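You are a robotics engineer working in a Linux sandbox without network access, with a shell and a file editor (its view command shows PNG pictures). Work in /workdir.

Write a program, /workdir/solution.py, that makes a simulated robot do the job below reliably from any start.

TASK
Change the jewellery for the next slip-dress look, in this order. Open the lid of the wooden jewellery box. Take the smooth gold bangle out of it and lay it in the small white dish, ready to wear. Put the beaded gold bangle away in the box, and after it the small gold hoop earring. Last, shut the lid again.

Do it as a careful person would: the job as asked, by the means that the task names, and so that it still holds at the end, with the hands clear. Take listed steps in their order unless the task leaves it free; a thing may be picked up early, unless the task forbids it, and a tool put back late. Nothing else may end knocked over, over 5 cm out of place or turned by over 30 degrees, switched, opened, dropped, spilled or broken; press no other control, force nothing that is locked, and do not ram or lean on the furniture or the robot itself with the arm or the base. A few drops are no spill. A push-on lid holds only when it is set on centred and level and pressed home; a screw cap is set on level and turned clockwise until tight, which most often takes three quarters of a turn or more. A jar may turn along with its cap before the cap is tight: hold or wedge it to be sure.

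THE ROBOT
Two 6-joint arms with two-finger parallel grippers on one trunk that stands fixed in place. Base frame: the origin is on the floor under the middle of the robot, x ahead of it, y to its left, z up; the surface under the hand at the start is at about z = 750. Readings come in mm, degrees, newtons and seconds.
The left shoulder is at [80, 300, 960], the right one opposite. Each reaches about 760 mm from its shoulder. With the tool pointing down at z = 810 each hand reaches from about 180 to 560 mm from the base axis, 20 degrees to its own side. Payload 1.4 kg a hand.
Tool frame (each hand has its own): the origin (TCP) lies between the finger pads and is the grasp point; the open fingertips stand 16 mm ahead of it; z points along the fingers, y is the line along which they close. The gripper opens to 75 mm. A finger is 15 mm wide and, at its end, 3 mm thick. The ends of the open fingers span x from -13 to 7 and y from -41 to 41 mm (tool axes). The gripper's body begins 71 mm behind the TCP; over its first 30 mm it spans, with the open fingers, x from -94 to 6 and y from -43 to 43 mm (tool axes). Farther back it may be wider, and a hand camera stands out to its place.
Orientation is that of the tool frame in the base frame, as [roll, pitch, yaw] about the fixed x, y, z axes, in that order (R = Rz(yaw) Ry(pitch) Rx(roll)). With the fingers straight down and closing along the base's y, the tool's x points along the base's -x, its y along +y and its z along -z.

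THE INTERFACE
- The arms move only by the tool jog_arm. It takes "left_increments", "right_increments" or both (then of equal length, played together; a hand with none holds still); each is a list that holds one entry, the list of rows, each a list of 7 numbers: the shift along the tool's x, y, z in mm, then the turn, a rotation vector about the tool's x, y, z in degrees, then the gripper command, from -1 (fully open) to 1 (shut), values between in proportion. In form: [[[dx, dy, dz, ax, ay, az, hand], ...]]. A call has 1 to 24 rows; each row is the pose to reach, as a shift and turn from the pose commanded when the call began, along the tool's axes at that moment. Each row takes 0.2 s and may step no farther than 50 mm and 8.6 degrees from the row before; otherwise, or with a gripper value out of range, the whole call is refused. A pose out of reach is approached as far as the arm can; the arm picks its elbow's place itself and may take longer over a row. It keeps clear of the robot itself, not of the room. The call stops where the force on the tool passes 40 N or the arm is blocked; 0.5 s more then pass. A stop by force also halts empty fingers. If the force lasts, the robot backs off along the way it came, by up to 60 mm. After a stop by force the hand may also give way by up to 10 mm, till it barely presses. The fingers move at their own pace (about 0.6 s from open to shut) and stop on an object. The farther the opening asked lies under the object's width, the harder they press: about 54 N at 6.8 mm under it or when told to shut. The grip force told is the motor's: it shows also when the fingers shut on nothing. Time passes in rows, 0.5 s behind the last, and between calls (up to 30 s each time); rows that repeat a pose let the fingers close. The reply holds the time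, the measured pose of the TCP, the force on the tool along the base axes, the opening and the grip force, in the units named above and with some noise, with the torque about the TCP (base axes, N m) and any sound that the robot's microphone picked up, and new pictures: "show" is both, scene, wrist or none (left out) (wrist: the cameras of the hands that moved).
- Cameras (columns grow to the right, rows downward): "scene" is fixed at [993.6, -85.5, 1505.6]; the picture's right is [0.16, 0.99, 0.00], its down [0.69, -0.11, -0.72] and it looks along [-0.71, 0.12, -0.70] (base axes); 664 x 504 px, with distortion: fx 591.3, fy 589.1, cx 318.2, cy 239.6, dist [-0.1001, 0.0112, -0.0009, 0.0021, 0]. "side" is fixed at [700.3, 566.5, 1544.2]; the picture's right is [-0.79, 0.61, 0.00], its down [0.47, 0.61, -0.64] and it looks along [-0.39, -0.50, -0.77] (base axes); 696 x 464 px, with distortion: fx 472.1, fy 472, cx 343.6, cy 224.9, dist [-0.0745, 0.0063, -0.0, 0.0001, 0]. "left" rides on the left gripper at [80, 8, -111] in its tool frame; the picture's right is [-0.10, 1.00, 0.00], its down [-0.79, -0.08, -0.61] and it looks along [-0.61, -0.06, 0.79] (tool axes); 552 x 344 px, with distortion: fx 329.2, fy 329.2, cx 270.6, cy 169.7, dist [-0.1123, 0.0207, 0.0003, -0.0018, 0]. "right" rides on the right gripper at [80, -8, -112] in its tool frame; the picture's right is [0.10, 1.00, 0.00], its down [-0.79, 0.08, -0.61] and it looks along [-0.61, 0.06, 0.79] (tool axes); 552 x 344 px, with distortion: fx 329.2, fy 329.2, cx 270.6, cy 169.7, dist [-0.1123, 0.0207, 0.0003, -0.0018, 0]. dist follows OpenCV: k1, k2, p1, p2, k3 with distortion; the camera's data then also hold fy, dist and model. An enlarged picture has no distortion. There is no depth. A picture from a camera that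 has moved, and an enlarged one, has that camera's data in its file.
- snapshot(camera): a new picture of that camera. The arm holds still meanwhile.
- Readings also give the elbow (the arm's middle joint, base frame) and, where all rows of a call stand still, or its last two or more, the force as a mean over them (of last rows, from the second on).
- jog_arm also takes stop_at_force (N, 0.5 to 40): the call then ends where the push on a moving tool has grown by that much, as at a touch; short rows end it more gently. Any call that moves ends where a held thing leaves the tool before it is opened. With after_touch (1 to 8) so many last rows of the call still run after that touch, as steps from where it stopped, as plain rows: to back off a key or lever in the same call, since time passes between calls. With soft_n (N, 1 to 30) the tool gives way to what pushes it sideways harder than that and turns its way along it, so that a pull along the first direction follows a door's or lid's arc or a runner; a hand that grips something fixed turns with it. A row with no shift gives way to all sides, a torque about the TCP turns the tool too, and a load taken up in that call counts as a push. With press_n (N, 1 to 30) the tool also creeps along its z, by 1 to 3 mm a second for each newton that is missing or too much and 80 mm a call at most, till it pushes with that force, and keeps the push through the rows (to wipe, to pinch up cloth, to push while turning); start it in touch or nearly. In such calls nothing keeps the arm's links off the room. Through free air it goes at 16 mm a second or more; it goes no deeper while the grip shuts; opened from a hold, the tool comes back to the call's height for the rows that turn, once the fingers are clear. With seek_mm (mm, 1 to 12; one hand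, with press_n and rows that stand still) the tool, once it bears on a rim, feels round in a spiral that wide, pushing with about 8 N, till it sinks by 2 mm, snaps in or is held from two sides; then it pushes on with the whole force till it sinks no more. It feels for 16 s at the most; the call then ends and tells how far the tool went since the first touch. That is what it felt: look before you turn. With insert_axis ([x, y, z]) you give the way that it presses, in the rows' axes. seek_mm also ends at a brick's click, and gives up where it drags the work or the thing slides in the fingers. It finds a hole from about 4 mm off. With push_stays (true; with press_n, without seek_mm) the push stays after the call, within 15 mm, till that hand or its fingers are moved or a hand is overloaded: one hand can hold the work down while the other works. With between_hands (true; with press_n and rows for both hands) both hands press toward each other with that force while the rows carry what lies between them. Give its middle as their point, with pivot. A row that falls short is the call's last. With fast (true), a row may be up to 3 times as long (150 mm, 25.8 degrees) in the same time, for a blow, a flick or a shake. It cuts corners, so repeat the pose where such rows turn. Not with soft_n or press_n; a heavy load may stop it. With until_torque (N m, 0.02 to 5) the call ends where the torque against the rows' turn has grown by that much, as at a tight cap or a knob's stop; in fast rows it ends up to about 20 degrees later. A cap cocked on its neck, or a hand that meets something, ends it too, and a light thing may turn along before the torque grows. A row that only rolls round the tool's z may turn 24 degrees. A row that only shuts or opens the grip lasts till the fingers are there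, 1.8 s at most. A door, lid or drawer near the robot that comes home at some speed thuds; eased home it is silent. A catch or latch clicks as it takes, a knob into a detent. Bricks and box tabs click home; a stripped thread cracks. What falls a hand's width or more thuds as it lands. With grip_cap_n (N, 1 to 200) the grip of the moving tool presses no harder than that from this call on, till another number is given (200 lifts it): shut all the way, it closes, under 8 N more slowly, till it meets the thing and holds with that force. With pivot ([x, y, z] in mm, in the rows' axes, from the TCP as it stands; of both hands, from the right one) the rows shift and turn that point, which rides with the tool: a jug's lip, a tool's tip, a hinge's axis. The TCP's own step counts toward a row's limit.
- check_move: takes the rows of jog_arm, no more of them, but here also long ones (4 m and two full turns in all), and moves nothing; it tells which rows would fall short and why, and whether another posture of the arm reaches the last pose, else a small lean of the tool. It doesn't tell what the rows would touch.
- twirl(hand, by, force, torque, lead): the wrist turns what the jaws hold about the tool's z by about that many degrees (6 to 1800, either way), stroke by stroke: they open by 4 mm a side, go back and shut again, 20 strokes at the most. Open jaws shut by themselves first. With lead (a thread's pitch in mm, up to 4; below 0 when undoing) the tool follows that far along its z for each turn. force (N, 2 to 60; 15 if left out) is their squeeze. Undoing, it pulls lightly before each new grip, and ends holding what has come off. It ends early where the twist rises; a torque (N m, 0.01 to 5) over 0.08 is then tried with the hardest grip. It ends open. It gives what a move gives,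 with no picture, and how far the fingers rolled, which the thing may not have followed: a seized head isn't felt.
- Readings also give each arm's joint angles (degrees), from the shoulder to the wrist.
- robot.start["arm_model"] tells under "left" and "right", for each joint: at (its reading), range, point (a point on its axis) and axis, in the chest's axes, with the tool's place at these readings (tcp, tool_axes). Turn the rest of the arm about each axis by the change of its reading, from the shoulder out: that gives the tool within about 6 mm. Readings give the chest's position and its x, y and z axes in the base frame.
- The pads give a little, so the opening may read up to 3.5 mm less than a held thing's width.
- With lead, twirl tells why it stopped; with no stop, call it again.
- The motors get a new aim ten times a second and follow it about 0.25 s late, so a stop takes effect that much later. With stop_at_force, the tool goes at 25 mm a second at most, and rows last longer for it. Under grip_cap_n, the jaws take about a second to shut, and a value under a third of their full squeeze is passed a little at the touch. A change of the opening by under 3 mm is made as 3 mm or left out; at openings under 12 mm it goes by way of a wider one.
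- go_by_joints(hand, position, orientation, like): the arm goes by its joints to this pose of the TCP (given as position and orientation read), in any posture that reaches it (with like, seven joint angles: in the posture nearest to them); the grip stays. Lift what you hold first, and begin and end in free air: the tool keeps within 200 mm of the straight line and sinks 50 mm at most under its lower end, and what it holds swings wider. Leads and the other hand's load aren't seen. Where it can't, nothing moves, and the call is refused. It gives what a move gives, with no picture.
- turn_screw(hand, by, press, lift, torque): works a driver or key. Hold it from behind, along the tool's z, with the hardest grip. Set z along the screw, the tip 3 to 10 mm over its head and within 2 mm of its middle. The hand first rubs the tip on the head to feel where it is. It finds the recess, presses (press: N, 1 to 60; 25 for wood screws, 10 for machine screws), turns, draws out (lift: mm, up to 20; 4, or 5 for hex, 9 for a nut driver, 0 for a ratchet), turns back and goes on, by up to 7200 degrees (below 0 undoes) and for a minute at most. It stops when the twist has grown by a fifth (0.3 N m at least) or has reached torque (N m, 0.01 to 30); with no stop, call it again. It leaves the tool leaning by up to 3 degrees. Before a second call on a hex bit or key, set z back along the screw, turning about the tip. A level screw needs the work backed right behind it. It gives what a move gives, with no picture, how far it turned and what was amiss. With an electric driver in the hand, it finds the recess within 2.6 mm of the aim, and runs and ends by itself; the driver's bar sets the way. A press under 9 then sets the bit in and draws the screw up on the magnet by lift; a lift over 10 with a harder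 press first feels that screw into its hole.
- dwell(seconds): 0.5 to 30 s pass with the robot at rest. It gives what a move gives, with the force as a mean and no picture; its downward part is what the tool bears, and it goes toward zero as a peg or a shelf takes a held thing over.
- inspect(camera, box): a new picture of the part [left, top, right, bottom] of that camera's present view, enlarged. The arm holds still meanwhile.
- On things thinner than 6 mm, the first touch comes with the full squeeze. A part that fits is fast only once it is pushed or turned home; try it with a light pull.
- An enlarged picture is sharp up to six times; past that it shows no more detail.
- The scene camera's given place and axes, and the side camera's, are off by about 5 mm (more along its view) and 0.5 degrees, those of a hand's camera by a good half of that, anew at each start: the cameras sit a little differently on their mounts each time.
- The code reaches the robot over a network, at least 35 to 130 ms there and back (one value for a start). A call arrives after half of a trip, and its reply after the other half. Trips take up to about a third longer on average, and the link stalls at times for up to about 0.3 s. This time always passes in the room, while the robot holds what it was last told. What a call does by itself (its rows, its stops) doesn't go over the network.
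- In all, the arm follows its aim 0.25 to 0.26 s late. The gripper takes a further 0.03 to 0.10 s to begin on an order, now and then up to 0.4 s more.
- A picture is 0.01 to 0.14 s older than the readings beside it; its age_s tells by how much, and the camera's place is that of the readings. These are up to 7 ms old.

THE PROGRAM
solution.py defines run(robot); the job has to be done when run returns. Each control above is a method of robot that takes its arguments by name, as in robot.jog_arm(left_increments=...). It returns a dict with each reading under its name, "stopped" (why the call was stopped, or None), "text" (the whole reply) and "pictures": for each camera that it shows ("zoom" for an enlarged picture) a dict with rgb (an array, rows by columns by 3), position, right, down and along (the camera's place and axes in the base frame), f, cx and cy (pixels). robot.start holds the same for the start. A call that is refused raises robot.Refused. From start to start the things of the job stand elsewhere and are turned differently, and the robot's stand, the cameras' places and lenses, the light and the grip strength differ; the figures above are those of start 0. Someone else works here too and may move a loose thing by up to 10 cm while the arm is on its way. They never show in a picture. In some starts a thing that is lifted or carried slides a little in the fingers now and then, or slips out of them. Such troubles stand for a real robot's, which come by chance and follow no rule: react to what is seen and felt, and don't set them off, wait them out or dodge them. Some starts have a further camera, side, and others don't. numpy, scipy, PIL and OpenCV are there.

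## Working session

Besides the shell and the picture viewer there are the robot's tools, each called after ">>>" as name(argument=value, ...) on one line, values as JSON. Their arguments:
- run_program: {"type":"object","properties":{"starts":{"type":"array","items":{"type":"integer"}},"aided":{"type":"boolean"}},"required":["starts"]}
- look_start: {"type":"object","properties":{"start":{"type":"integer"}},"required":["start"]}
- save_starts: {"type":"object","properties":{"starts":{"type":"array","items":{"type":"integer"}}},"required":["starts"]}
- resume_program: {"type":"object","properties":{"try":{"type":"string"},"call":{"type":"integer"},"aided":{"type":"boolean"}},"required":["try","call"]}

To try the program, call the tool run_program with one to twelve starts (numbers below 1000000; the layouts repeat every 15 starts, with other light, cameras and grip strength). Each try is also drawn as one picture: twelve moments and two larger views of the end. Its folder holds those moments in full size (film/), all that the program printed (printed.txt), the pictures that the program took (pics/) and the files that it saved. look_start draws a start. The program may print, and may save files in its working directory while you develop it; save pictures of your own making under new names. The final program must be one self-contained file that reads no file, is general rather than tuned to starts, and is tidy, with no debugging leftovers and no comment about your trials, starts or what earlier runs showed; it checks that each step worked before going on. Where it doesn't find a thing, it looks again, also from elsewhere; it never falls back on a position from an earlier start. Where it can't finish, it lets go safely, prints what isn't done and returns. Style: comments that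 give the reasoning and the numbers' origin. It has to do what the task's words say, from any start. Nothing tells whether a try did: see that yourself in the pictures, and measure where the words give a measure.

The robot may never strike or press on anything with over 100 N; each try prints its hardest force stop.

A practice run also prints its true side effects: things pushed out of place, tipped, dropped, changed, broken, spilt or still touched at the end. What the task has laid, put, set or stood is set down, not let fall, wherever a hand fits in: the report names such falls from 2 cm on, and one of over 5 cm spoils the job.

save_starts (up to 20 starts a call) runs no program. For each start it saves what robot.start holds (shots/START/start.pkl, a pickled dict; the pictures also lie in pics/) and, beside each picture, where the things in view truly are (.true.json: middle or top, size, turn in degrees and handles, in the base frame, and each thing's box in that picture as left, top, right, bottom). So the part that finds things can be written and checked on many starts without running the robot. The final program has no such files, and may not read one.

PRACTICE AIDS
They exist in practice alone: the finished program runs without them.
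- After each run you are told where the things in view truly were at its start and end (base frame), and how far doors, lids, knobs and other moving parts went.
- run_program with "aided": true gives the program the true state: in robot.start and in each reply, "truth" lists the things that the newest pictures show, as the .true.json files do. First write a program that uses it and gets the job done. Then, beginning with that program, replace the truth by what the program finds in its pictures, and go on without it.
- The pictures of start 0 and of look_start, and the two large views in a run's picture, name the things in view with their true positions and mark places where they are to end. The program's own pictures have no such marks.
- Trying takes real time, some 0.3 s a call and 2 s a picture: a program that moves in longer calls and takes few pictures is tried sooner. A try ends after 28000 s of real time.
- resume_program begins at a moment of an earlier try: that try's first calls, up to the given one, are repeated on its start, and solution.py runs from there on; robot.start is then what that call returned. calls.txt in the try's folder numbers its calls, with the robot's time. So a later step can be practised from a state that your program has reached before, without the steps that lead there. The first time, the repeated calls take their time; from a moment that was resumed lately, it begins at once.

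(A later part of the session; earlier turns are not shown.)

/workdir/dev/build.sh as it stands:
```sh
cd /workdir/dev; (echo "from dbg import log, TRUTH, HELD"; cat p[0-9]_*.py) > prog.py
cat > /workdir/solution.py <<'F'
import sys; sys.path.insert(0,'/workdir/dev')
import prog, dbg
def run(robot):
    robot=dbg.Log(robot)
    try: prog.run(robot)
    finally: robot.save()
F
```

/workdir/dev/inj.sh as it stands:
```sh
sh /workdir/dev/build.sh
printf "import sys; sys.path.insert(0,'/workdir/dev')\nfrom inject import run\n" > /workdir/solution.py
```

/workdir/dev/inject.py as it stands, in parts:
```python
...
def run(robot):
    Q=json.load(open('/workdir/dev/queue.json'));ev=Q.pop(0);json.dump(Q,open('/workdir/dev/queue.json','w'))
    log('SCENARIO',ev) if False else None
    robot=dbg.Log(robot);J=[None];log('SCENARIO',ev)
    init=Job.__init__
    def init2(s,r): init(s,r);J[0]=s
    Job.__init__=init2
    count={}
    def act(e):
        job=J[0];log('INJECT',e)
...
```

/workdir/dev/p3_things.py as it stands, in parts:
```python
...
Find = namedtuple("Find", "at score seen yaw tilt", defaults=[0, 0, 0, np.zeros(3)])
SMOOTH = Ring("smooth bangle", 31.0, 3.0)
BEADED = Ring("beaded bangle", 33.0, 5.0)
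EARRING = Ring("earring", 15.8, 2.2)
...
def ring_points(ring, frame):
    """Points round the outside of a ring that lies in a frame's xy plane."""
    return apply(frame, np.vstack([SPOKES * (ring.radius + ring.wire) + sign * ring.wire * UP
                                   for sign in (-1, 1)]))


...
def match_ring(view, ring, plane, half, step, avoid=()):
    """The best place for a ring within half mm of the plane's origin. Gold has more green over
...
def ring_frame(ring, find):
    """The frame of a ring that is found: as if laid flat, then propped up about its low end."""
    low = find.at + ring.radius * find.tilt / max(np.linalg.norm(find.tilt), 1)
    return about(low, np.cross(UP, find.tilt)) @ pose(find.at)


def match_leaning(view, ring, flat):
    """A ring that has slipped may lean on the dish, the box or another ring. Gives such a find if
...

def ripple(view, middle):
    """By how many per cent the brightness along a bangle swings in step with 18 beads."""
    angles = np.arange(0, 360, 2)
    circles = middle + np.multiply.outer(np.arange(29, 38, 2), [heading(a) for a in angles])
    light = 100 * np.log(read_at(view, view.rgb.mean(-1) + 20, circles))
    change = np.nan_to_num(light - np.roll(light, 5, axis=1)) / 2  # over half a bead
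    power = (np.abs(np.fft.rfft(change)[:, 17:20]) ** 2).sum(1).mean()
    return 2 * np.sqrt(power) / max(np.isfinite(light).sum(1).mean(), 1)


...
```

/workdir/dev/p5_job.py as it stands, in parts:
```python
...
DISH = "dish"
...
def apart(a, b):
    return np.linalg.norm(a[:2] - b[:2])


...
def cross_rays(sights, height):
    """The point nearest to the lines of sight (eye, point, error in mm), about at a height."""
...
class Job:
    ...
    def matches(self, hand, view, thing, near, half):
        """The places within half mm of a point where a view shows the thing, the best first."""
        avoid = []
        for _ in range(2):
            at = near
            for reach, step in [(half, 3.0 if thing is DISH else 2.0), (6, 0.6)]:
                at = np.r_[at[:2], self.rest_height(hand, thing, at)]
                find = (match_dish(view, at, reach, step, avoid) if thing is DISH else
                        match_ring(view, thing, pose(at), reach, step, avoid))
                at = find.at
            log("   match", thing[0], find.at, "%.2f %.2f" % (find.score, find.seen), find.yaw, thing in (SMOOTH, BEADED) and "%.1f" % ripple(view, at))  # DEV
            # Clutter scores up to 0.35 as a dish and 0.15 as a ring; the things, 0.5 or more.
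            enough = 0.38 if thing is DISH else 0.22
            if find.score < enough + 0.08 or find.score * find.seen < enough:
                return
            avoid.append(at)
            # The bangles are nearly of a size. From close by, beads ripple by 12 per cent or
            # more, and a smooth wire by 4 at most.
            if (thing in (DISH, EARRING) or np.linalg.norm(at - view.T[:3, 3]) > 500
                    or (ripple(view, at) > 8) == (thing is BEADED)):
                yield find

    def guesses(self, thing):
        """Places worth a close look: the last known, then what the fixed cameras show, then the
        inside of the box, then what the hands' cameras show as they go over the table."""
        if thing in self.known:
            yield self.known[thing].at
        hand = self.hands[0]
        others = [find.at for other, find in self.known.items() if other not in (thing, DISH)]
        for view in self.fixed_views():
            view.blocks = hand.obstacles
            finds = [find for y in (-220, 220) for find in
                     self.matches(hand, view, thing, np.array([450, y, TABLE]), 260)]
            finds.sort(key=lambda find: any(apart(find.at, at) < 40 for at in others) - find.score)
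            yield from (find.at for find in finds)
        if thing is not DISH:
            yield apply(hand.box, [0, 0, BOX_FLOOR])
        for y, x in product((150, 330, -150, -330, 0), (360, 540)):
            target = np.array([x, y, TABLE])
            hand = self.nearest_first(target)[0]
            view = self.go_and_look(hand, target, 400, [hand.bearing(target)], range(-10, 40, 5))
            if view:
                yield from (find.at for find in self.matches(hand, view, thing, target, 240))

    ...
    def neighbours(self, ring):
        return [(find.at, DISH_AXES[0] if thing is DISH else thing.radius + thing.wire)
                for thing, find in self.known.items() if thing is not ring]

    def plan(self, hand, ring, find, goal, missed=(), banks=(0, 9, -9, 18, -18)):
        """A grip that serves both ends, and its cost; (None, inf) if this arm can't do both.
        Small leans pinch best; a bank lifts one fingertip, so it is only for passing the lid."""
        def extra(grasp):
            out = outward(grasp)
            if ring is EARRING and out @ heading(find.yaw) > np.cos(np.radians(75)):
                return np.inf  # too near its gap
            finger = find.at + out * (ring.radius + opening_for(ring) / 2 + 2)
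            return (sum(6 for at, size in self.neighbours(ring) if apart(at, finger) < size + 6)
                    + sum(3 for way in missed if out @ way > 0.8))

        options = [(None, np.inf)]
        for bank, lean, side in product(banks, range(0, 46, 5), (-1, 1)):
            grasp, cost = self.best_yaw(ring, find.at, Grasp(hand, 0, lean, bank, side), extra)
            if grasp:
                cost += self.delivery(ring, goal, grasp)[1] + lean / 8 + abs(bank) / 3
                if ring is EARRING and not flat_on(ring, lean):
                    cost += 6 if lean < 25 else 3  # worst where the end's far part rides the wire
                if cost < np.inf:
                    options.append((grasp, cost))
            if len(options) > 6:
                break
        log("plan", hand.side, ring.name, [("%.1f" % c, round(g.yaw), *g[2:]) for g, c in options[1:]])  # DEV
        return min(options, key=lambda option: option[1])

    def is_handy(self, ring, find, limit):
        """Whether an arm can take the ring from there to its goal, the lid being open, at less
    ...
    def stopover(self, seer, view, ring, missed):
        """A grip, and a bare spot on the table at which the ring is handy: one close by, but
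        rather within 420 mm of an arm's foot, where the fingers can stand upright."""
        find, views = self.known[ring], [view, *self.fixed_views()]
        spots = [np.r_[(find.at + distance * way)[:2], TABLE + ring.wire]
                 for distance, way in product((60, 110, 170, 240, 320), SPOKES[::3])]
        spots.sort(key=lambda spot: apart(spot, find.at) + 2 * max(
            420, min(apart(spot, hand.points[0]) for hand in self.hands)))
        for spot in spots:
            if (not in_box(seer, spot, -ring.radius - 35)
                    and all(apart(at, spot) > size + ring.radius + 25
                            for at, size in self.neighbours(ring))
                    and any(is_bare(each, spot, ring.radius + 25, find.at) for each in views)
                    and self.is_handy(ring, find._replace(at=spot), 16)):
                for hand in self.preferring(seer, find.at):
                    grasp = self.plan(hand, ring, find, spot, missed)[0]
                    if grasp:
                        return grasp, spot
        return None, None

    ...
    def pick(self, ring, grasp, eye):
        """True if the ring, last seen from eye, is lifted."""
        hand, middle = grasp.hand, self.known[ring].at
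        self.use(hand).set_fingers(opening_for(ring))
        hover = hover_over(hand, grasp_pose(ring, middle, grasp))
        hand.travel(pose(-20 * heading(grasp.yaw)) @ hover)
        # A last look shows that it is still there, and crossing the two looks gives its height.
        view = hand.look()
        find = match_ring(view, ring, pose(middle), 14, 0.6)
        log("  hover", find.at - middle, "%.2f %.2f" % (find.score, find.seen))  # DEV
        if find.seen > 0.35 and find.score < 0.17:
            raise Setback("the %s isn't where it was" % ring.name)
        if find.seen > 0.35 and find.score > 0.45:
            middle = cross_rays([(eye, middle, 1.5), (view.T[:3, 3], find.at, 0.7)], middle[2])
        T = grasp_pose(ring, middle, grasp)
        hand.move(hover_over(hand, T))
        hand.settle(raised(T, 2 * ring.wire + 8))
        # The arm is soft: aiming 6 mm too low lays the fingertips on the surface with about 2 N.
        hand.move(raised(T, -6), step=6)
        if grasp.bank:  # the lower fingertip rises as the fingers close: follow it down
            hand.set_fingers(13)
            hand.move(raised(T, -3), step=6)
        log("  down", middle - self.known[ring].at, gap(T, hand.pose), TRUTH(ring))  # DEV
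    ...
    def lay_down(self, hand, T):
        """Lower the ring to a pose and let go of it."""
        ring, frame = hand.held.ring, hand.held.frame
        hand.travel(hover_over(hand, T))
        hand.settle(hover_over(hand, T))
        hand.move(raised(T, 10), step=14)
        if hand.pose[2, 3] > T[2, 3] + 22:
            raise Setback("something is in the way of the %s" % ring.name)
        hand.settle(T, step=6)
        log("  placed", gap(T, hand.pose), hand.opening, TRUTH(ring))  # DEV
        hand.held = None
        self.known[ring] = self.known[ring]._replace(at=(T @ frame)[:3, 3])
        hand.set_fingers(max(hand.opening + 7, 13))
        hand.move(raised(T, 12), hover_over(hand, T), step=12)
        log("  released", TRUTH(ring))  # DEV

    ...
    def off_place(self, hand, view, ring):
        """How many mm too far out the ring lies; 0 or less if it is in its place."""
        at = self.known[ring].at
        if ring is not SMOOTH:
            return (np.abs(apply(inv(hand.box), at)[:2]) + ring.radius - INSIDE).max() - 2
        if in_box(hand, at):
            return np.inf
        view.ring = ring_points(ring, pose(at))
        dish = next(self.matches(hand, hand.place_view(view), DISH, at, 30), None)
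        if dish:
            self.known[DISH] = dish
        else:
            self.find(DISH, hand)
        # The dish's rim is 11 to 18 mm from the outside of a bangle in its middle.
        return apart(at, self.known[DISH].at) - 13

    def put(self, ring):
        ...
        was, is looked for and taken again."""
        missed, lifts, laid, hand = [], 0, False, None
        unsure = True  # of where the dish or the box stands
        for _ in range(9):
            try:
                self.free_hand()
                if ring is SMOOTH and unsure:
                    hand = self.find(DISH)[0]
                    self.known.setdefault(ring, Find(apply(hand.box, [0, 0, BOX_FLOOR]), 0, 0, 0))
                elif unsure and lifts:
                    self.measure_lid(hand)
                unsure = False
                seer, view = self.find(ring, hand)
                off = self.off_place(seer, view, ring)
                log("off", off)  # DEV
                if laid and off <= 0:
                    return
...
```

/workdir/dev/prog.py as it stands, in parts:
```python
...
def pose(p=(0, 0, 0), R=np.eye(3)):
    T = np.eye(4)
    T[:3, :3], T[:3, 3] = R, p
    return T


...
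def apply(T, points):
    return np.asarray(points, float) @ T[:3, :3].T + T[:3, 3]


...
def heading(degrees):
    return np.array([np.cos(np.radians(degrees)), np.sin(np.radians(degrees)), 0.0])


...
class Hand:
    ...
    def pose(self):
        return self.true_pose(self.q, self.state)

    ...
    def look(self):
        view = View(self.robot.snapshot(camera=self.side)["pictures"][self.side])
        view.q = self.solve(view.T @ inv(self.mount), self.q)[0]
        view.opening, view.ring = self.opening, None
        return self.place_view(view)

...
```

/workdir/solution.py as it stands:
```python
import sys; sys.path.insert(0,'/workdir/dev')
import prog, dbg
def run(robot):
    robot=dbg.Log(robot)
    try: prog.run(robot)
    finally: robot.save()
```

View /tmp/m.png

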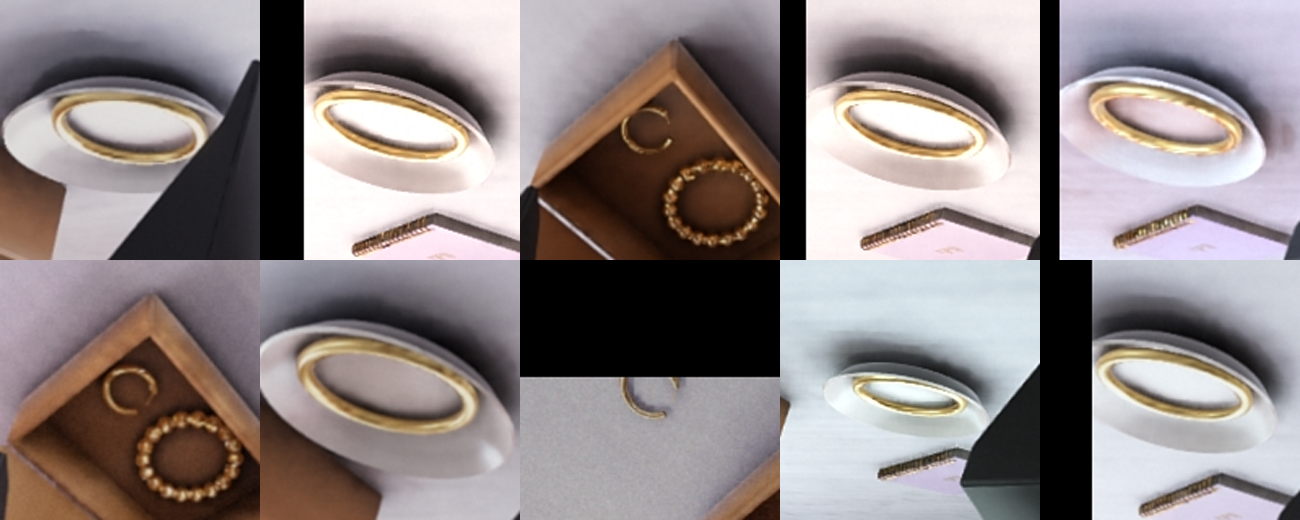

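```bash
cd /workdir; python - <<'F'
p='dev/p3_things.py';s=open(p).read()
s=s.replace('''def ripple(view, middle):''','''def ripple(view, frame):''')
s=s.replace('''    circles = middle + np.multiply.outer(np.arange(29, 38, 2), [heading(a) for a in angles])
''','''    circles = apply(frame, np.multiply.outer(np.arange(29, 38, 2), [heading(a) for a in angles]))
''')
open(p,'w').write(s)
p='dev/p5_job.py';s=open(p).read()
old=s[s.index('            log("   match"'):s.index('    def guesses')]
new='''            close = thing is not DISH and np.linalg.norm(at - view.T[:3, 3]) < 500
            if close:
                find = match_leaning(view, thing, find)
            log("   match", thing[0], find.at, "%.2f %.2f" % (find.score, find.seen), find.yaw, find.tilt[:2], thing in (SMOOTH, BEADED) and "%.1f" % ripple(view, ring_frame(thing, find)))  # DEV
            # Clutter scores up to 0.35 as a dish and 0.15 as a ring; the things, 0.5 or more.
            enough = 0.38 if thing is DISH else 0.22
            if find.score < enough + 0.08 or find.score * find.seen < enough:
                return
            avoid.append(at)
            # The bangles are nearly of a size. From close by, beads ripple by 9 per cent or more,
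            # and a smooth wire by 5 at most.
            if (not close or thing is EARRING
                    or (ripple(view, ring_frame(thing, find)) > 7) == (thing is BEADED)):
                yield find

'''
s=s.replace(old,new)
s=s.replace('''            return (sum(6 for at, size in self.neighbours(ring) if apart(at, finger) < size + 6)
                    + sum(3 for way in missed if out @ way > 0.8))
''','''            return (sum(6 for at, size in self.neighbours(ring) if apart(at, finger) < size + 6)
                    + sum(3 for way in missed if out @ way > 0.8)
                    + np.linalg.norm(find.tilt) - out @ find.tilt)  # by its low end, if it leans
''')
s=s.replace('''            if len(options) > 6:
                break''','''            if sum(cost < 20 for _, cost in options) > 5 or len(options) > 16:
                break''')
s=s.replace('''        view = hand.look()
        find = match_ring(view, ring, pose(middle), 14, 0.6)
        log("  hover", find.at - middle,''','''        view, frame = hand.look(), ring_frame(ring, self.known[ring])
        find, centre = match_ring(view, ring, frame, 14, 0.6), frame[:3, 3]
        log("  hover", find.at - centre,''')
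s=s.replace('''            middle = cross_rays([(eye, middle, 1.5), (view.T[:3, 3], find.at, 0.7)], middle[2])
''','''            sights = [(eye, centre, 1.5), (view.T[:3, 3], find.at, 0.7)]
            middle = middle + cross_rays(sights, centre[2]) - centre
''')
s=s.replace('''        self.known[ring] = self.known[ring]._replace(at=(T @ frame)[:3, 3])
''','''        self.known[ring] = Find((T @ frame)[:3, 3])
''')
s=s.replace("Find(apply(hand.box, [0, 0, BOX_FLOOR]), 0, 0, 0)","Find(apply(hand.box, [0, 0, BOX_FLOOR]))")
s=s.replace('''        at = self.known[ring].at
        if ring is not SMOOTH:
            return''','''        at = self.known[ring].at
        if ring is not EARRING and np.linalg.norm(self.known[ring].tilt) > 25:
            return np.inf  # propped up on a wall
        if ring is not SMOOTH:
            return''')
s=s.replace("view.ring = ring_points(ring, pose(at))","view.ring = ring_points(ring, ring_frame(ring, self.known[ring]))")
s=s.replace("self.is_handy(ring, find._replace(at=spot), 16)","self.is_handy(ring, Find(spot, yaw=find.yaw), 16)")
open(p,'w').write(s)
import json
json.dump([
[{'drop':'s','n':2,'at':.5},{'drop':'s','n':4,'at':.8},{'drop':'b','n':2,'at':.6},{'drop':'b','n':4,'at':.9},{'drop':'e','n':2,'at':.6},{'drop':'e','n':4,'at':.9}],
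],open('/workdir/dev/queue.json','w'))
F
sh dev/inj.sh
```

```text
(no output)
```

>>> run_program(starts=[30], aided=true)

```text
start 30: the program ran to its end; ended at 201 s after 121 calls; force stops 0; side effects: plain bangle on the floor; plain bangle was dropped, not set down; picture: runs/026_start30/film.png
truly, at the start (base frame, mm): jewellery box lid middle [479.0, -60.0, 804.0], turned to -0.0 degrees (shut 0.0, open 105.0); trinket dish top [350.0, 90.0, 754.0], turned -174.0 degrees; beaded bangle middle [414.0, 343.0, 755.0], turned -42.0 degrees; hoop earring middle [511.0, -277.0, 752.0], turned -162.0 degrees; notebook cover middle [440.0, -423.0, 757.0], turned to 0.0 degrees (shut 178.0, open 0.0); trinket dish middle [350.0, 90.0, 759.0], turned -174.0 degrees; green pen middle [463.0, -514.0, 763.0], turned -1.0 degrees; ribbon marker middle [305.0, -496.0, 733.0]; jewellery box middle [480.0, -60.0, 775.0], turned 0.0 degrees; open notebook middle [440.0, -575.0, 755.0], turned 0.0 degrees; scented candle middle [718.0, 297.0, 806.0], turned -40.0 degrees; soft leather tie belt middle [757.0, -362.0, 768.0], its own corners [[744.0, -378.0, 779.0], [769.0, -347.0, 776.0], [762.0, -343.0, 754.0], [737.0, -373.0, 754.0]], 8% lying open; scented candle middle [762.0, 392.0, 806.0], turned 0.0 degrees; round tray middle [775.0, 338.0, 757.0], turned 0.0 degrees; spiral notepad middle [713.0, 84.0, 754.0], turned -55.0 degrees; scented candle middle [815.0, 318.0, 800.0], turned -75.0 degrees
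truly, at the end (base frame, mm): jewellery box lid middle [559.0, -57.0, 859.0], turned to 103.9 degrees (shut 0.0, open 105.0); plain bangle middle [385.0, 133.0, 3.0], turned -42.0 degrees; trinket dish top [350.0, 90.0, 754.0], turned -174.0 degrees; beaded bangle middle [414.0, 343.0, 755.0], turned -42.0 degrees; jewellery box top [481.0, -58.0, 756.0], turned 1.0 degrees; hoop earring middle [511.0, -277.0, 752.0], turned -162.0 degrees; notebook cover middle [440.0, -423.0, 757.0], turned to 0.0 degrees (shut 178.0, open 0.0); trinket dish middle [350.0, 90.0, 759.0], turned -174.0 degrees; ribbon marker middle [305.0, -496.0, 733.0]; green pen middle [463.0, -514.0, 763.0], turned -1.0 degrees; jewellery box middle [481.0, -58.0, 775.0], turned 1.0 degrees; open notebook middle [440.0, -575.0, 755.0], turned 0.0 degrees; scented candle middle [718.0, 297.0, 806.0], turned -40.0 degrees; scented candle middle [762.0, 392.0, 806.0], turned 0.0 degrees
truly, parts that move: jewellery box lid turns from 0 (shut) to 105 (open) degrees: -0 at the start, -0 to 105 on the way, 103.9 at the end; notebook cover turns from 178 (shut) to 0 (open) degrees: 0 at the start, 0 to 0 on the way, 0 at the end
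Trying again: the left arm was stopped: the ring has slipped out
Trying again: the left arm was stopped: the ring has slipped out
Not done, as the smooth bangle is nowhere to be seen: lay the smooth bangle in the dish; put the beaded bangle in the box; put the earring in the box; shut the lid.
```

```bash
cd /workdir; cat runs/026_start30/log.txt | cut -c1-190 | sed -n '22,58p'
```

```text
[53]    box True [473.8 -63.7   0.2 105.4] [-0.7 -1.6  0.5  1.5] (0.9923076923076923, 130, 25) 103.8
[53]    match smooth bangle [473.9 -64.7 759. ] 0.75 1.00 130.0 [0. 0.] 2.7
[53] off inf
[53] plan left smooth bangle [('14.0', 34, 15, 0, -1), ('10.3', 4, 20, 0, -1), ('10.2', 4, 25, 0, -1), ('10.2', -11, 25, 0, 1), ('11.2', 4, 30, 0, -1), ('11.9', 4, 30, 0, 1)]
[56]   hover [-0.6  3.   0. ] 0.80 0.64
[61]   down [-1.8  2.7  1.4] [ 0.4 -0.1 -0.1 -0.1 -0.3 -0.3] ([481.0, -59.0, 759.0], 1.0, 0)
[62]   width 4.8 [ 1.5 -0.6  0.1 -0.4 -0.5 -0.3] ([475.0, -63.0, 760.0], 11.0, 2)
[63]   lifted 4.8 ([475.0, -63.0, 823.0], 12.0, 2)
[63] INJECT {'drop': 's', 'n': 2, 'at': 0.5}
[64] SLIP None 0.0 [366.3  35.  841.5] ([388.0, 58.0, 766.0], -6.0, 25)
[64] STOP the ring has slipped out 0.0 [366.3  35.  841.5]
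[64] SETBACK the left arm was stopped: the ring has slipped out
[67]    box True [475.3 -61.7   0.6 106.1] [1.4 2.  0.3 0.6] (0.9703703703703703, 135, 33) 103.9
[67]    match smooth bangle [620.1  80.1 753. ] 0.03 1.00 330.0 [0. 0.] 2.4
[69]    match smooth bangle [378.  43. 753.] 0.21 0.92 170.0 [0. 0.] 2.2
[69]    match smooth bangle [407.4 338.  753. ] 0.53 1.00 250.0 [0. 0.] 19.0
[69]    match smooth bangle [378.2  43.2 753. ] 0.21 0.92 170.0 [0. 0.] 2.2
[71]    match smooth bangle [408.3 343.9 753. ] 0.80 1.00 110.0 [-22.   0.] 11.7
[71]    match smooth bangle [443.4 398.6 753. ] 0.08 0.61 190.0 [0. 0.] 5.4
[72]    match smooth bangle [ 492.  -278.8  753. ] 0.07 1.00 290.0 [0. 0.] 1.3
[72]    match smooth bangle [412.6 342.6 753. ] 0.73 1.00 130.0 [0. 0.] 11.8
[72]    match smooth bangle [369.4  72.6 753. ] 0.43 0.86 350.0 [0. 0.] 2.3
[74]    match smooth bangle [379.3  57.5 753. ] 0.74 1.00 170.0 [ 11.  -19.1] 1.6
[74]    match d [343.3  89.3 767. ] 0.84 0.75 15 [0. 0.] False
[74] off 35.03373814310106
[74] plan left smooth bangle [('26.5', -67, 0, 0, -1), ('15.0', -22, 0, 0, 1), ('26.7', -67, 5, 0, -1), ('15.2', -22, 5, 0, 1), ('24.2', -82, 10, 0, -1), ('14.1', -7, 10, 0, 1), ('24.0', -82
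[77]   hover [10.  -1.4 -2.5] 0.52 0.86
[81]   down [ 0.8 -1.   4.1] [-1.2  1.2 -1.6  0.3  0.4 -0.2] ([388.0, 58.0, 766.0], -6.0, 25)
[82]   width 8.3 [ 0.9 -1.9 -1.7 -0.4 -0.4 -0.3] ([389.0, 53.0, 766.0], -6.0, 24)
[83]   lifted 8.3 ([388.0, 56.0, 797.0], -5.0, 26)
[83] INJECT {'drop': 's', 'n': 4, 'at': 0.8}
[84] SLIP None 0.0 [300.3 121.5 849.4] ([385.0, 133.0, 3.0], -42.0, 180)
[84] STOP the ring has slipped out 0.0 [300.3 121.5 849.4]
[84] SETBACK the left arm was stopped: the ring has slipped out
[87]    match smooth bangle [369.9  87.7 753. ] 0.06 1.00 100.0 [0. 0.] 0.7
[89]    match smooth bangle [ 518.4 -326.8  753. ] 0.09 1.00 50.0 [0. 0.] 7.8
[89]    match smooth bangle [407.4 338.  753. ] 0.54 1.00 250.0 [0. 0.] 18.3
```

```bash
cd /workdir; python - <<'F'
p='dev/p5_job.py';s=open(p).read()
old=s[s.index('            close = thing is not DISH'):s.index('    def guesses')]
new='''            flat, close = find, thing is not DISH and np.linalg.norm(at - view.T[:3, 3]) < 500
            if close:
                find = match_leaning(view, thing, flat)
            log("   match", thing[0], find.at, "%.2f %.2f" % (find.score, find.seen), find.yaw, find.tilt[:2], thing in (SMOOTH, BEADED) and "%.1f" % ripple(view, ring_frame(thing, find)))  # DEV
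            # Clutter scores up to 0.35 as a dish and 0.15 as a ring; the things, 0.5 or more.
            enough = 0.38 if thing is DISH else 0.22
            if find.score < enough + 0.08 or find.score * find.seen < enough:
                return
            avoid.append(at)
            # The bangles are nearly of a size. From close by, beads ripple by 9 per cent or more,
            # and a smooth wire by 5 at most.
            if not close or thing is EARRING or (thing is BEADED) == any(
                    ripple(view, ring_frame(thing, each)) > 7 for each in (flat, find)):
                yield find

'''
s=s.replace(old,new)
open(p,'w').write(s)
import json
def D(r,*a): return [{'drop':r,'n':n,'at':t} for n,t in a]
json.dump([
D('s',(2,.2))+D('b',(2,.5),(4,.7))+D('e',(2,.5),(4,.8)),
D('s',(3,.5))+D('b',(3,.3))+D('e',(3,.3)),
D('s',(2,.35))+D('b',(2,.7),(5,.6))+D('e',(2,.95),(5,.9)),
D('s',(1,.6),(3,.3))+D('b',(2,.4),(4,.95))+D('e',(1,.9),(4,.5)),
D('s',(2,.9))+D('b',(2,.55),(4,.5))+D('e',(2,.7)),
D('s',(2,.1),(4,.15))+D('b',(3,.6))+D('e',(3,.6)),
],open('/workdir/dev/queue.json','w'))
F
sh dev/inj.sh
```

```text
(no output)
```

>>> run_program(starts=[33,34,35,36,38,39], aided=true)

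```text
start 33: the program ran to its end; ended at 309 s after 171 calls; force stops 0; side effects: bead bangle was dropped, not set down; beaded bangle was let fall 6 cm into its place; picture: runs/027_start33/film.png
truly, at the start (base frame, mm): jewellery box lid middle [479.0, -10.0, 804.0], turned to -0.0 degrees (shut 0.0, open 105.0); trinket dish top [439.0, 145.0, 754.0], turned 4.0 degrees; beaded bangle middle [410.0, 299.0, 755.0], turned 33.0 degrees; hoop earring middle [387.0, -201.0, 752.0], turned -95.0 degrees; notebook cover middle [440.0, -373.0, 757.0], turned to 0.0 degrees (shut 178.0, open 0.0); trinket dish middle [439.0, 145.0, 759.0], turned 4.0 degrees; green pen middle [463.0, -464.0, 763.0], turned -1.0 degrees; ribbon marker middle [305.0, -446.0, 733.0]; open notebook middle [440.0, -525.0, 755.0], turned 0.0 degrees; jewellery box middle [480.0, -10.0, 775.0], turned 0.0 degrees; scented candle middle [718.0, 347.0, 806.0], turned -40.0 degrees; spiral notepad middle [713.0, 134.0, 754.0], turned -55.0 degrees; soft leather tie belt middle [757.0, -312.0, 768.0], its own corners [[744.0, -328.0, 779.0], [769.0, -297.0, 776.0], [762.0, -293.0, 754.0], [737.0, -323.0, 754.0]], 8% lying open; scented candle middle [762.0, 442.0, 806.0], turned 0.0 degrees; round tray middle [775.0, 388.0, 757.0], turned 0.0 degrees; scented candle middle [815.0, 368.0, 800.0], turned -75.0 degrees
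truly, at the end (base frame, mm): jewellery box lid middle [563.0, -7.0, 858.0], turned to 105.0 degrees (shut 0.0, open 105.0); plain bangle middle [437.0, 151.0, 759.0], turned 166.0 degrees; trinket dish top [440.0, 151.0, 754.0], turned 8.0 degrees; beaded bangle middle [452.0, 26.0, 784.0], turned 32.0 degrees; jewellery box top [483.0, -8.0, 756.0], turned 1.0 degrees; hoop earring middle [387.0, -201.0, 752.0], turned -95.0 degrees; notebook cover middle [440.0, -373.0, 757.0], turned to 0.0 degrees (shut 178.0, open 0.0); ribbon marker middle [305.0, -446.0, 733.0]; trinket dish middle [440.0, 151.0, 759.0], turned 8.0 degrees; green pen middle [463.0, -464.0, 763.0], turned -1.0 degrees; open notebook middle [440.0, -525.0, 755.0], turned 0.0 degrees; jewellery box middle [483.0, -8.0, 775.0], turned 1.0 degrees; scented candle middle [718.0, 347.0, 806.0], turned -40.0 degrees; spiral notepad middle [713.0, 134.0, 754.0], turned -55.0 degrees; soft leather tie belt middle [757.0, -312.0, 768.0], its own corners [[744.0, -328.0, 779.0], [769.0, -297.0, 776.0], [762.0, -293.0, 754.0], [737.0, -323.0, 754.0]], 8% lying open
truly, parts that move: jewellery box lid turns from 0 (shut) to 105 (open) degrees: -0 at the start, -0 to 105 on the way, 105 at the end; notebook cover turns from 178 (shut) to 0 (open) degrees: 0 at the start, 0 to 0 on the way, 0 at the end
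Trying again: the left arm was stopped: the ring has slipped out
Trying again: the left arm was stopped: the ring has slipped out
Trying again: the left arm was stopped: the ring has slipped out
Not done, as the beaded bangle is nowhere to be seen: put the beaded bangle in the box; put the earring in the box; shut the lid.

start 34: the program ran to its end; ended at 205 s after 121 calls; force stops 0; side effects: none; picture: runs/027_start34/film.png
truly, at the start (base frame, mm): jewellery box lid middle [479.0, -60.0, 804.0], turned to -0.0 degrees (shut 0.0, open 105.0); trinket dish top [484.0, 102.0, 754.0], turned 93.0 degrees; beaded bangle middle [451.0, 235.0, 755.0], turned -16.0 degrees; hoop earring middle [375.0, -238.0, 752.0], turned -23.0 degrees; notebook cover middle [440.0, -423.0, 757.0], turned to 0.0 degrees (shut 178.0, open 0.0); trinket dish middle [484.0, 102.0, 759.0], turned 93.0 degrees; green pen middle [463.0, -514.0, 763.0], turned -1.0 degrees; jewellery box middle [480.0, -60.0, 775.0], turned 0.0 degrees; open notebook middle [440.0, -575.0, 755.0], turned 0.0 degrees; scented candle middle [718.0, 297.0, 806.0], turned -40.0 degrees; soft leather tie belt middle [757.0, -362.0, 768.0], its own corners [[744.0, -378.0, 779.0], [769.0, -347.0, 776.0], [762.0, -343.0, 754.0], [737.0, -373.0, 754.0]], 8% lying open; round tray middle [775.0, 338.0, 757.0], turned 0.0 degrees; spiral notepad middle [713.0, 84.0, 754.0], turned -55.0 degrees; scented candle middle [815.0, 318.0, 800.0], turned -75.0 degrees
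truly, at the end (base frame, mm): jewellery box lid middle [564.0, -57.0, 858.0], turned to 105.0 degrees (shut 0.0, open 105.0); plain bangle middle [470.0, 8.0, 784.0], turned 13.0 degrees; trinket dish top [484.0, 102.0, 754.0], turned 93.0 degrees; beaded bangle middle [451.0, 235.0, 755.0], turned -16.0 degrees; jewellery box top [484.0, -58.0, 756.0], turned 1.0 degrees; hoop earring middle [375.0, -238.0, 752.0], turned -23.0 degrees; notebook cover middle [440.0, -423.0, 757.0], turned to 0.0 degrees (shut 178.0, open 0.0); ribbon marker middle [305.0, -496.0, 733.0]; green pen middle [463.0, -514.0, 763.0], turned -1.0 degrees; trinket dish middle [484.0, 102.0, 759.0], turned 93.0 degrees; jewellery box middle [484.0, -58.0, 775.0], turned 1.0 degrees; open notebook middle [440.0, -575.0, 755.0], turned 0.0 degrees; scented candle middle [718.0, 297.0, 806.0], turned -40.0 degrees; soft leather tie belt middle [757.0, -362.0, 768.0], its own corners [[744.0, -378.0, 779.0], [769.0, -347.0, 776.0], [762.0, -343.0, 754.0], [737.0, -373.0, 754.0]], 8% lying open
truly, parts that move: jewellery box lid turns from 0 (shut) to 105 (open) degrees: -0 at the start, -0 to 105 on the way, 105 at the end; notebook cover turns from 178 (shut) to 0 (open) degrees: 0 at the start, 0 to 0 on the way, 0 at the end
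Trying again: the left arm was stopped: the ring has slipped out
Trying again: the left arm was stopped: the ring has slipped out
Not done, as the smooth bangle is nowhere to be seen: lay the smooth bangle in the dish; put the beaded bangle in the box; put the earring in the box; shut the lid.

start 35: the program ran to its end; ended at 388 s after 216 calls; force stops 0; side effects: none; picture: runs/027_start35/film.png
truly, at the start (base frame, mm): jewellery box lid middle [479.0, -60.0, 804.0], turned to -0.0 degrees (shut 0.0, open 105.0); trinket dish top [536.0, 148.0, 754.0], turned 34.0 degrees; beaded bangle middle [388.0, 269.0, 755.0], turned 125.0 degrees; hoop earring middle [494.0, -222.0, 752.0], turned 108.0 degrees; notebook cover middle [440.0, -423.0, 757.0], turned to 0.0 degrees (shut 178.0, open 0.0); trinket dish middle [536.0, 148.0, 759.0], turned 34.0 degrees; green pen middle [463.0, -514.0, 763.0], turned -1.0 degrees; ribbon marker middle [305.0, -496.0, 733.0]; jewellery box middle [480.0, -60.0, 775.0], turned 0.0 degrees; open notebook middle [440.0, -575.0, 755.0], turned 0.0 degrees; scented candle middle [718.0, 297.0, 806.0], turned -40.0 degrees; soft leather tie belt middle [757.0, -362.0, 768.0], its own corners [[744.0, -378.0, 779.0], [769.0, -347.0, 776.0], [762.0, -343.0, 754.0], [737.0, -373.0, 754.0]], 8% lying open; scented candle middle [762.0, 392.0, 806.0], turned 0.0 degrees; round tray middle [775.0, 338.0, 757.0], turned 0.0 degrees; spiral notepad middle [713.0, 84.0, 754.0], turned -55.0 degrees; scented candle middle [815.0, 318.0, 800.0], turned -75.0 degrees
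truly, at the end (base frame, mm): jewellery box lid middle [482.0, -59.0, 804.0], turned to -0.0 degrees (shut 0.0, open 105.0); plain bangle middle [533.0, 148.0, 759.0], turned 11.0 degrees; trinket dish top [536.0, 148.0, 754.0], turned 34.0 degrees; beaded bangle middle [479.0, -34.0, 761.0], turned -167.0 degrees; jewellery box top [483.0, -59.0, 756.0], turned 1.0 degrees; hoop earring middle [473.0, -106.0, 758.0], turned -113.0 degrees; notebook cover middle [440.0, -423.0, 757.0], turned to 0.0 degrees (shut 178.0, open 0.0); ribbon marker middle [305.0, -496.0, 733.0]; green pen middle [463.0, -514.0, 763.0], turned -1.0 degrees; trinket dish middle [536.0, 148.0, 759.0], turned 34.0 degrees; jewellery box middle [483.0, -59.0, 775.0], turned 1.0 degrees; open notebook middle [440.0, -575.0, 755.0], turned 0.0 degrees; scented candle middle [718.0, 297.0, 806.0], turned -40.0 degrees; scented candle middle [762.0, 392.0, 806.0], turned 0.0 degrees
truly, parts that move: jewellery box lid turns from 0 (shut) to 105 (open) degrees: -0 at the start, -0 to 105 on the way, -0 at the end; notebook cover turns from 178 (shut) to 0 (open) degrees: 0 at the start, 0 to 0 on the way, 0 at the end
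Trying again: the left arm was stopped: the ring has slipped out
Trying again: the left arm was stopped: the ring has slipped out
Trying again: the left arm was stopped: the ring has slipped out
Trying again: the right arm was stopped: the ring has slipped out

start 36: the program ran to its end; ended at 459 s after 261 calls; force stops 0; side effects: none; picture: runs/027_start36/film.png
truly, at the start (base frame, mm): jewellery box lid middle [479.0, -60.0, 804.0], turned to -0.0 degrees (shut 0.0, open 105.0); trinket dish top [489.0, 116.0, 754.0], turned -83.0 degrees; beaded bangle middle [419.0, 256.0, 755.0], turned -89.0 degrees; hoop earring middle [515.0, -261.0, 752.0], turned 55.0 degrees; notebook cover middle [440.0, -423.0, 757.0], turned to 0.0 degrees (shut 178.0, open 0.0); trinket dish middle [489.0, 116.0, 759.0], turned -83.0 degrees; green pen middle [463.0, -514.0, 763.0], turned -1.0 degrees; ribbon marker middle [305.0, -496.0, 733.0]; jewellery box middle [480.0, -60.0, 775.0], turned 0.0 degrees; open notebook middle [440.0, -575.0, 755.0], turned 0.0 degrees; scented candle middle [718.0, 297.0, 806.0], turned -40.0 degrees; soft leather tie belt middle [757.0, -362.0, 768.0], its own corners [[744.0, -378.0, 779.0], [769.0, -347.0, 776.0], [762.0, -343.0, 754.0], [737.0, -373.0, 754.0]], 8% lying open; round tray middle [775.0, 338.0, 757.0], turned 0.0 degrees; spiral notepad middle [713.0, 84.0, 754.0], turned -55.0 degrees; scented candle middle [815.0, 318.0, 800.0], turned -75.0 degrees
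truly, at the end (base frame, mm): jewellery box lid middle [483.0, -58.0, 804.0], turned to -0.0 degrees (shut 0.0, open 105.0); plain bangle middle [487.0, 118.0, 759.0], turned 16.0 degrees; trinket dish top [489.0, 116.0, 754.0], turned -83.0 degrees; beaded bangle middle [478.0, -34.0, 761.0], turned -31.0 degrees; jewellery box top [484.0, -58.0, 756.0], turned 3.0 degrees; hoop earring middle [468.0, -104.0, 758.0], turned -10.0 degrees; notebook cover middle [440.0, -423.0, 757.0], turned to 0.0 degrees (shut 178.0, open 0.0); ribbon marker middle [305.0, -496.0, 733.0]; green pen middle [463.0, -514.0, 763.0], turned -1.0 degrees; trinket dish middle [489.0, 116.0, 759.0], turned -83.0 degrees; jewellery box middle [484.0, -58.0, 775.0], turned 3.0 degrees; open notebook middle [440.0, -575.0, 755.0], turned 0.0 degrees; scented candle middle [718.0, 297.0, 806.0], turned -40.0 degrees
truly, parts that move: jewellery box lid turns from 0 (shut) to 105 (open) degrees: -0 at the start, -0 to 105 on the way, -0 at the end; notebook cover turns from 178 (shut) to 0 (open) degrees: 0 at the start, 0 to 0 on the way, 0 at the end
Trying again: the left arm was stopped: the ring has slipped out
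Trying again: the left arm was stopped: the ring has slipped out
Trying again: the left arm was stopped: the ring has slipped out
Trying again: the right arm was stopped: the ring has slipped out
Trying again: the right arm was stopped: the ring has slipped out

start 38: the program ran to its end; ended at 397 s after 216 calls; force stops 0; side effects: beaded bangle was let fall 5 cm into its place; picture: runs/027_start38/film.png
truly, at the start (base frame, mm): jewellery box lid middle [479.0, -10.0, 804.0], turned to -0.0 degrees (shut 0.0, open 105.0); trinket dish top [407.0, 155.0, 754.0], turned -149.0 degrees; beaded bangle middle [565.0, 342.0, 755.0], turned -55.0 degrees; hoop earring middle [589.0, -186.0, 752.0], turned 22.0 degrees; notebook cover middle [440.0, -373.0, 757.0], turned to 0.0 degrees (shut 178.0, open 0.0); trinket dish middle [407.0, 155.0, 759.0], turned -149.0 degrees; green pen middle [463.0, -464.0, 763.0], turned -1.0 degrees; ribbon marker middle [305.0, -446.0, 733.0]; open notebook middle [440.0, -525.0, 755.0], turned 0.0 degrees; jewellery box middle [480.0, -10.0, 775.0], turned 0.0 degrees; scented candle middle [718.0, 347.0, 806.0], turned -40.0 degrees; soft leather tie belt middle [757.0, -312.0, 768.0], its own corners [[744.0, -328.0, 779.0], [769.0, -297.0, 776.0], [762.0, -293.0, 754.0], [737.0, -323.0, 754.0]], 8% lying open; spiral notepad middle [713.0, 134.0, 754.0], turned -55.0 degrees; scented candle middle [762.0, 442.0, 806.0], turned 0.0 degrees; round tray middle [775.0, 388.0, 757.0], turned 0.0 degrees; scented candle middle [815.0, 368.0, 800.0], turned -75.0 degrees
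truly, at the end (base frame, mm): jewellery box lid middle [479.0, -10.0, 804.0], turned to -0.0 degrees (shut 0.0, open 105.0); plain bangle middle [402.0, 151.0, 758.0], turned -2.0 degrees; trinket dish top [406.0, 152.0, 754.0], turned -147.0 degrees; beaded bangle middle [476.0, 12.0, 761.0], turned -91.0 degrees; jewellery box top [480.0, -10.0, 756.0], turned 0.0 degrees; hoop earring middle [475.0, -55.0, 758.0], turned 96.0 degrees; notebook cover middle [440.0, -373.0, 757.0], turned to 0.0 degrees (shut 178.0, open 0.0); ribbon marker middle [305.0, -446.0, 733.0]; trinket dish middle [406.0, 152.0, 759.0], turned -147.0 degrees; green pen middle [463.0, -464.0, 763.0], turned -1.0 degrees; open notebook middle [440.0, -525.0, 755.0], turned 0.0 degrees; jewellery box middle [480.0, -10.0, 775.0], turned 0.0 degrees; scented candle middle [718.0, 347.0, 806.0], turned -40.0 degrees; soft leather tie belt middle [757.0, -312.0, 768.0], its own corners [[744.0, -328.0, 779.0], [769.0, -297.0, 776.0], [762.0, -293.0, 754.0], [737.0, -323.0, 754.0]], 8% lying open
truly, parts that move: jewellery box lid turns from 0 (shut) to 105 (open) degrees: -0 at the start, -0 to 105 on the way, -0 at the end; notebook cover turns from 178 (shut) to 0 (open) degrees: 0 at the start, 0 to 0 on the way, 0 at the end
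Trying again: the left arm was stopped: the ring has slipped out
Trying again: the left arm was stopped: the ring has slipped out
Trying again: the earring isn't where it was
Trying again: the right arm was stopped: the ring has slipped out
Trying again: the right arm was stopped: the ring has slipped out

start 39: the program ran to its end; ended at 193 s after 111 calls; force stops 0; side effects: none; picture: runs/027_start39/film.png
truly, at the start (base frame, mm): jewellery box lid middle [479.0, -60.0, 804.0], turned to -0.0 degrees (shut 0.0, open 105.0); trinket dish top [396.0, 135.0, 754.0], turned -134.0 degrees; beaded bangle middle [446.0, 346.0, 755.0], turned 146.0 degrees; hoop earring middle [499.0, -218.0, 752.0], turned 155.0 degrees; notebook cover middle [440.0, -423.0, 757.0], turned to 0.0 degrees (shut 178.0, open 0.0); trinket dish middle [396.0, 135.0, 759.0], turned -134.0 degrees; green pen middle [463.0, -514.0, 763.0], turned -1.0 degrees; ribbon marker middle [305.0, -496.0, 733.0]; jewellery box middle [480.0, -60.0, 775.0], turned 0.0 degrees; open notebook middle [440.0, -575.0, 755.0], turned 0.0 degrees; scented candle middle [718.0, 297.0, 806.0], turned -40.0 degrees; soft leather tie belt middle [757.0, -362.0, 768.0], its own corners [[744.0, -378.0, 779.0], [769.0, -347.0, 776.0], [762.0, -343.0, 754.0], [737.0, -373.0, 754.0]], 8% lying open; scented candle middle [762.0, 392.0, 806.0], turned 0.0 degrees; round tray middle [775.0, 338.0, 757.0], turned 0.0 degrees; spiral notepad middle [713.0, 84.0, 754.0], turned -55.0 degrees; scented candle middle [815.0, 318.0, 800.0], turned -75.0 degrees
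truly, at the end (base frame, mm): jewellery box lid middle [564.0, -55.0, 858.0], turned to 105.0 degrees (shut 0.0, open 105.0); plain bangle middle [445.0, -26.0, 782.0], turned 37.0 degrees; trinket dish top [396.0, 135.0, 754.0], turned -134.0 degrees; beaded bangle middle [446.0, 346.0, 755.0], turned 146.0 degrees; jewellery box top [484.0, -58.0, 756.0], turned 2.0 degrees; hoop earring middle [499.0, -218.0, 752.0], turned 155.0 degrees; notebook cover middle [440.0, -423.0, 757.0], turned to 0.0 degrees (shut 178.0, open 0.0); trinket dish middle [396.0, 135.0, 759.0], turned -134.0 degrees; ribbon marker middle [305.0, -496.0, 733.0]; green pen middle [463.0, -514.0, 763.0], turned -1.0 degrees; open notebook middle [440.0, -575.0, 755.0], turned 0.0 degrees; jewellery box middle [484.0, -58.0, 775.0], turned 2.0 degrees; scented candle middle [718.0, 297.0, 806.0], turned -40.0 degrees; scented candle middle [762.0, 392.0, 806.0], turned 0.0 degrees
truly, parts that move: jewellery box lid turns from 0 (shut) to 105 (open) degrees: -0 at the start, -0 to 105 on the way, 105 at the end; notebook cover turns from 178 (shut) to 0 (open) degrees: 0 at the start, 0 to 0 on the way, 0 at the end
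Trying again: the left arm was stopped: the ring has slipped out
Trying again: the left arm was stopped: the ring has slipped out
Not done, as the smooth bangle is nowhere to be seen: lay the smooth bangle in the dish; put the beaded bangle in the box; put the earring in the box; shut the lid.
```

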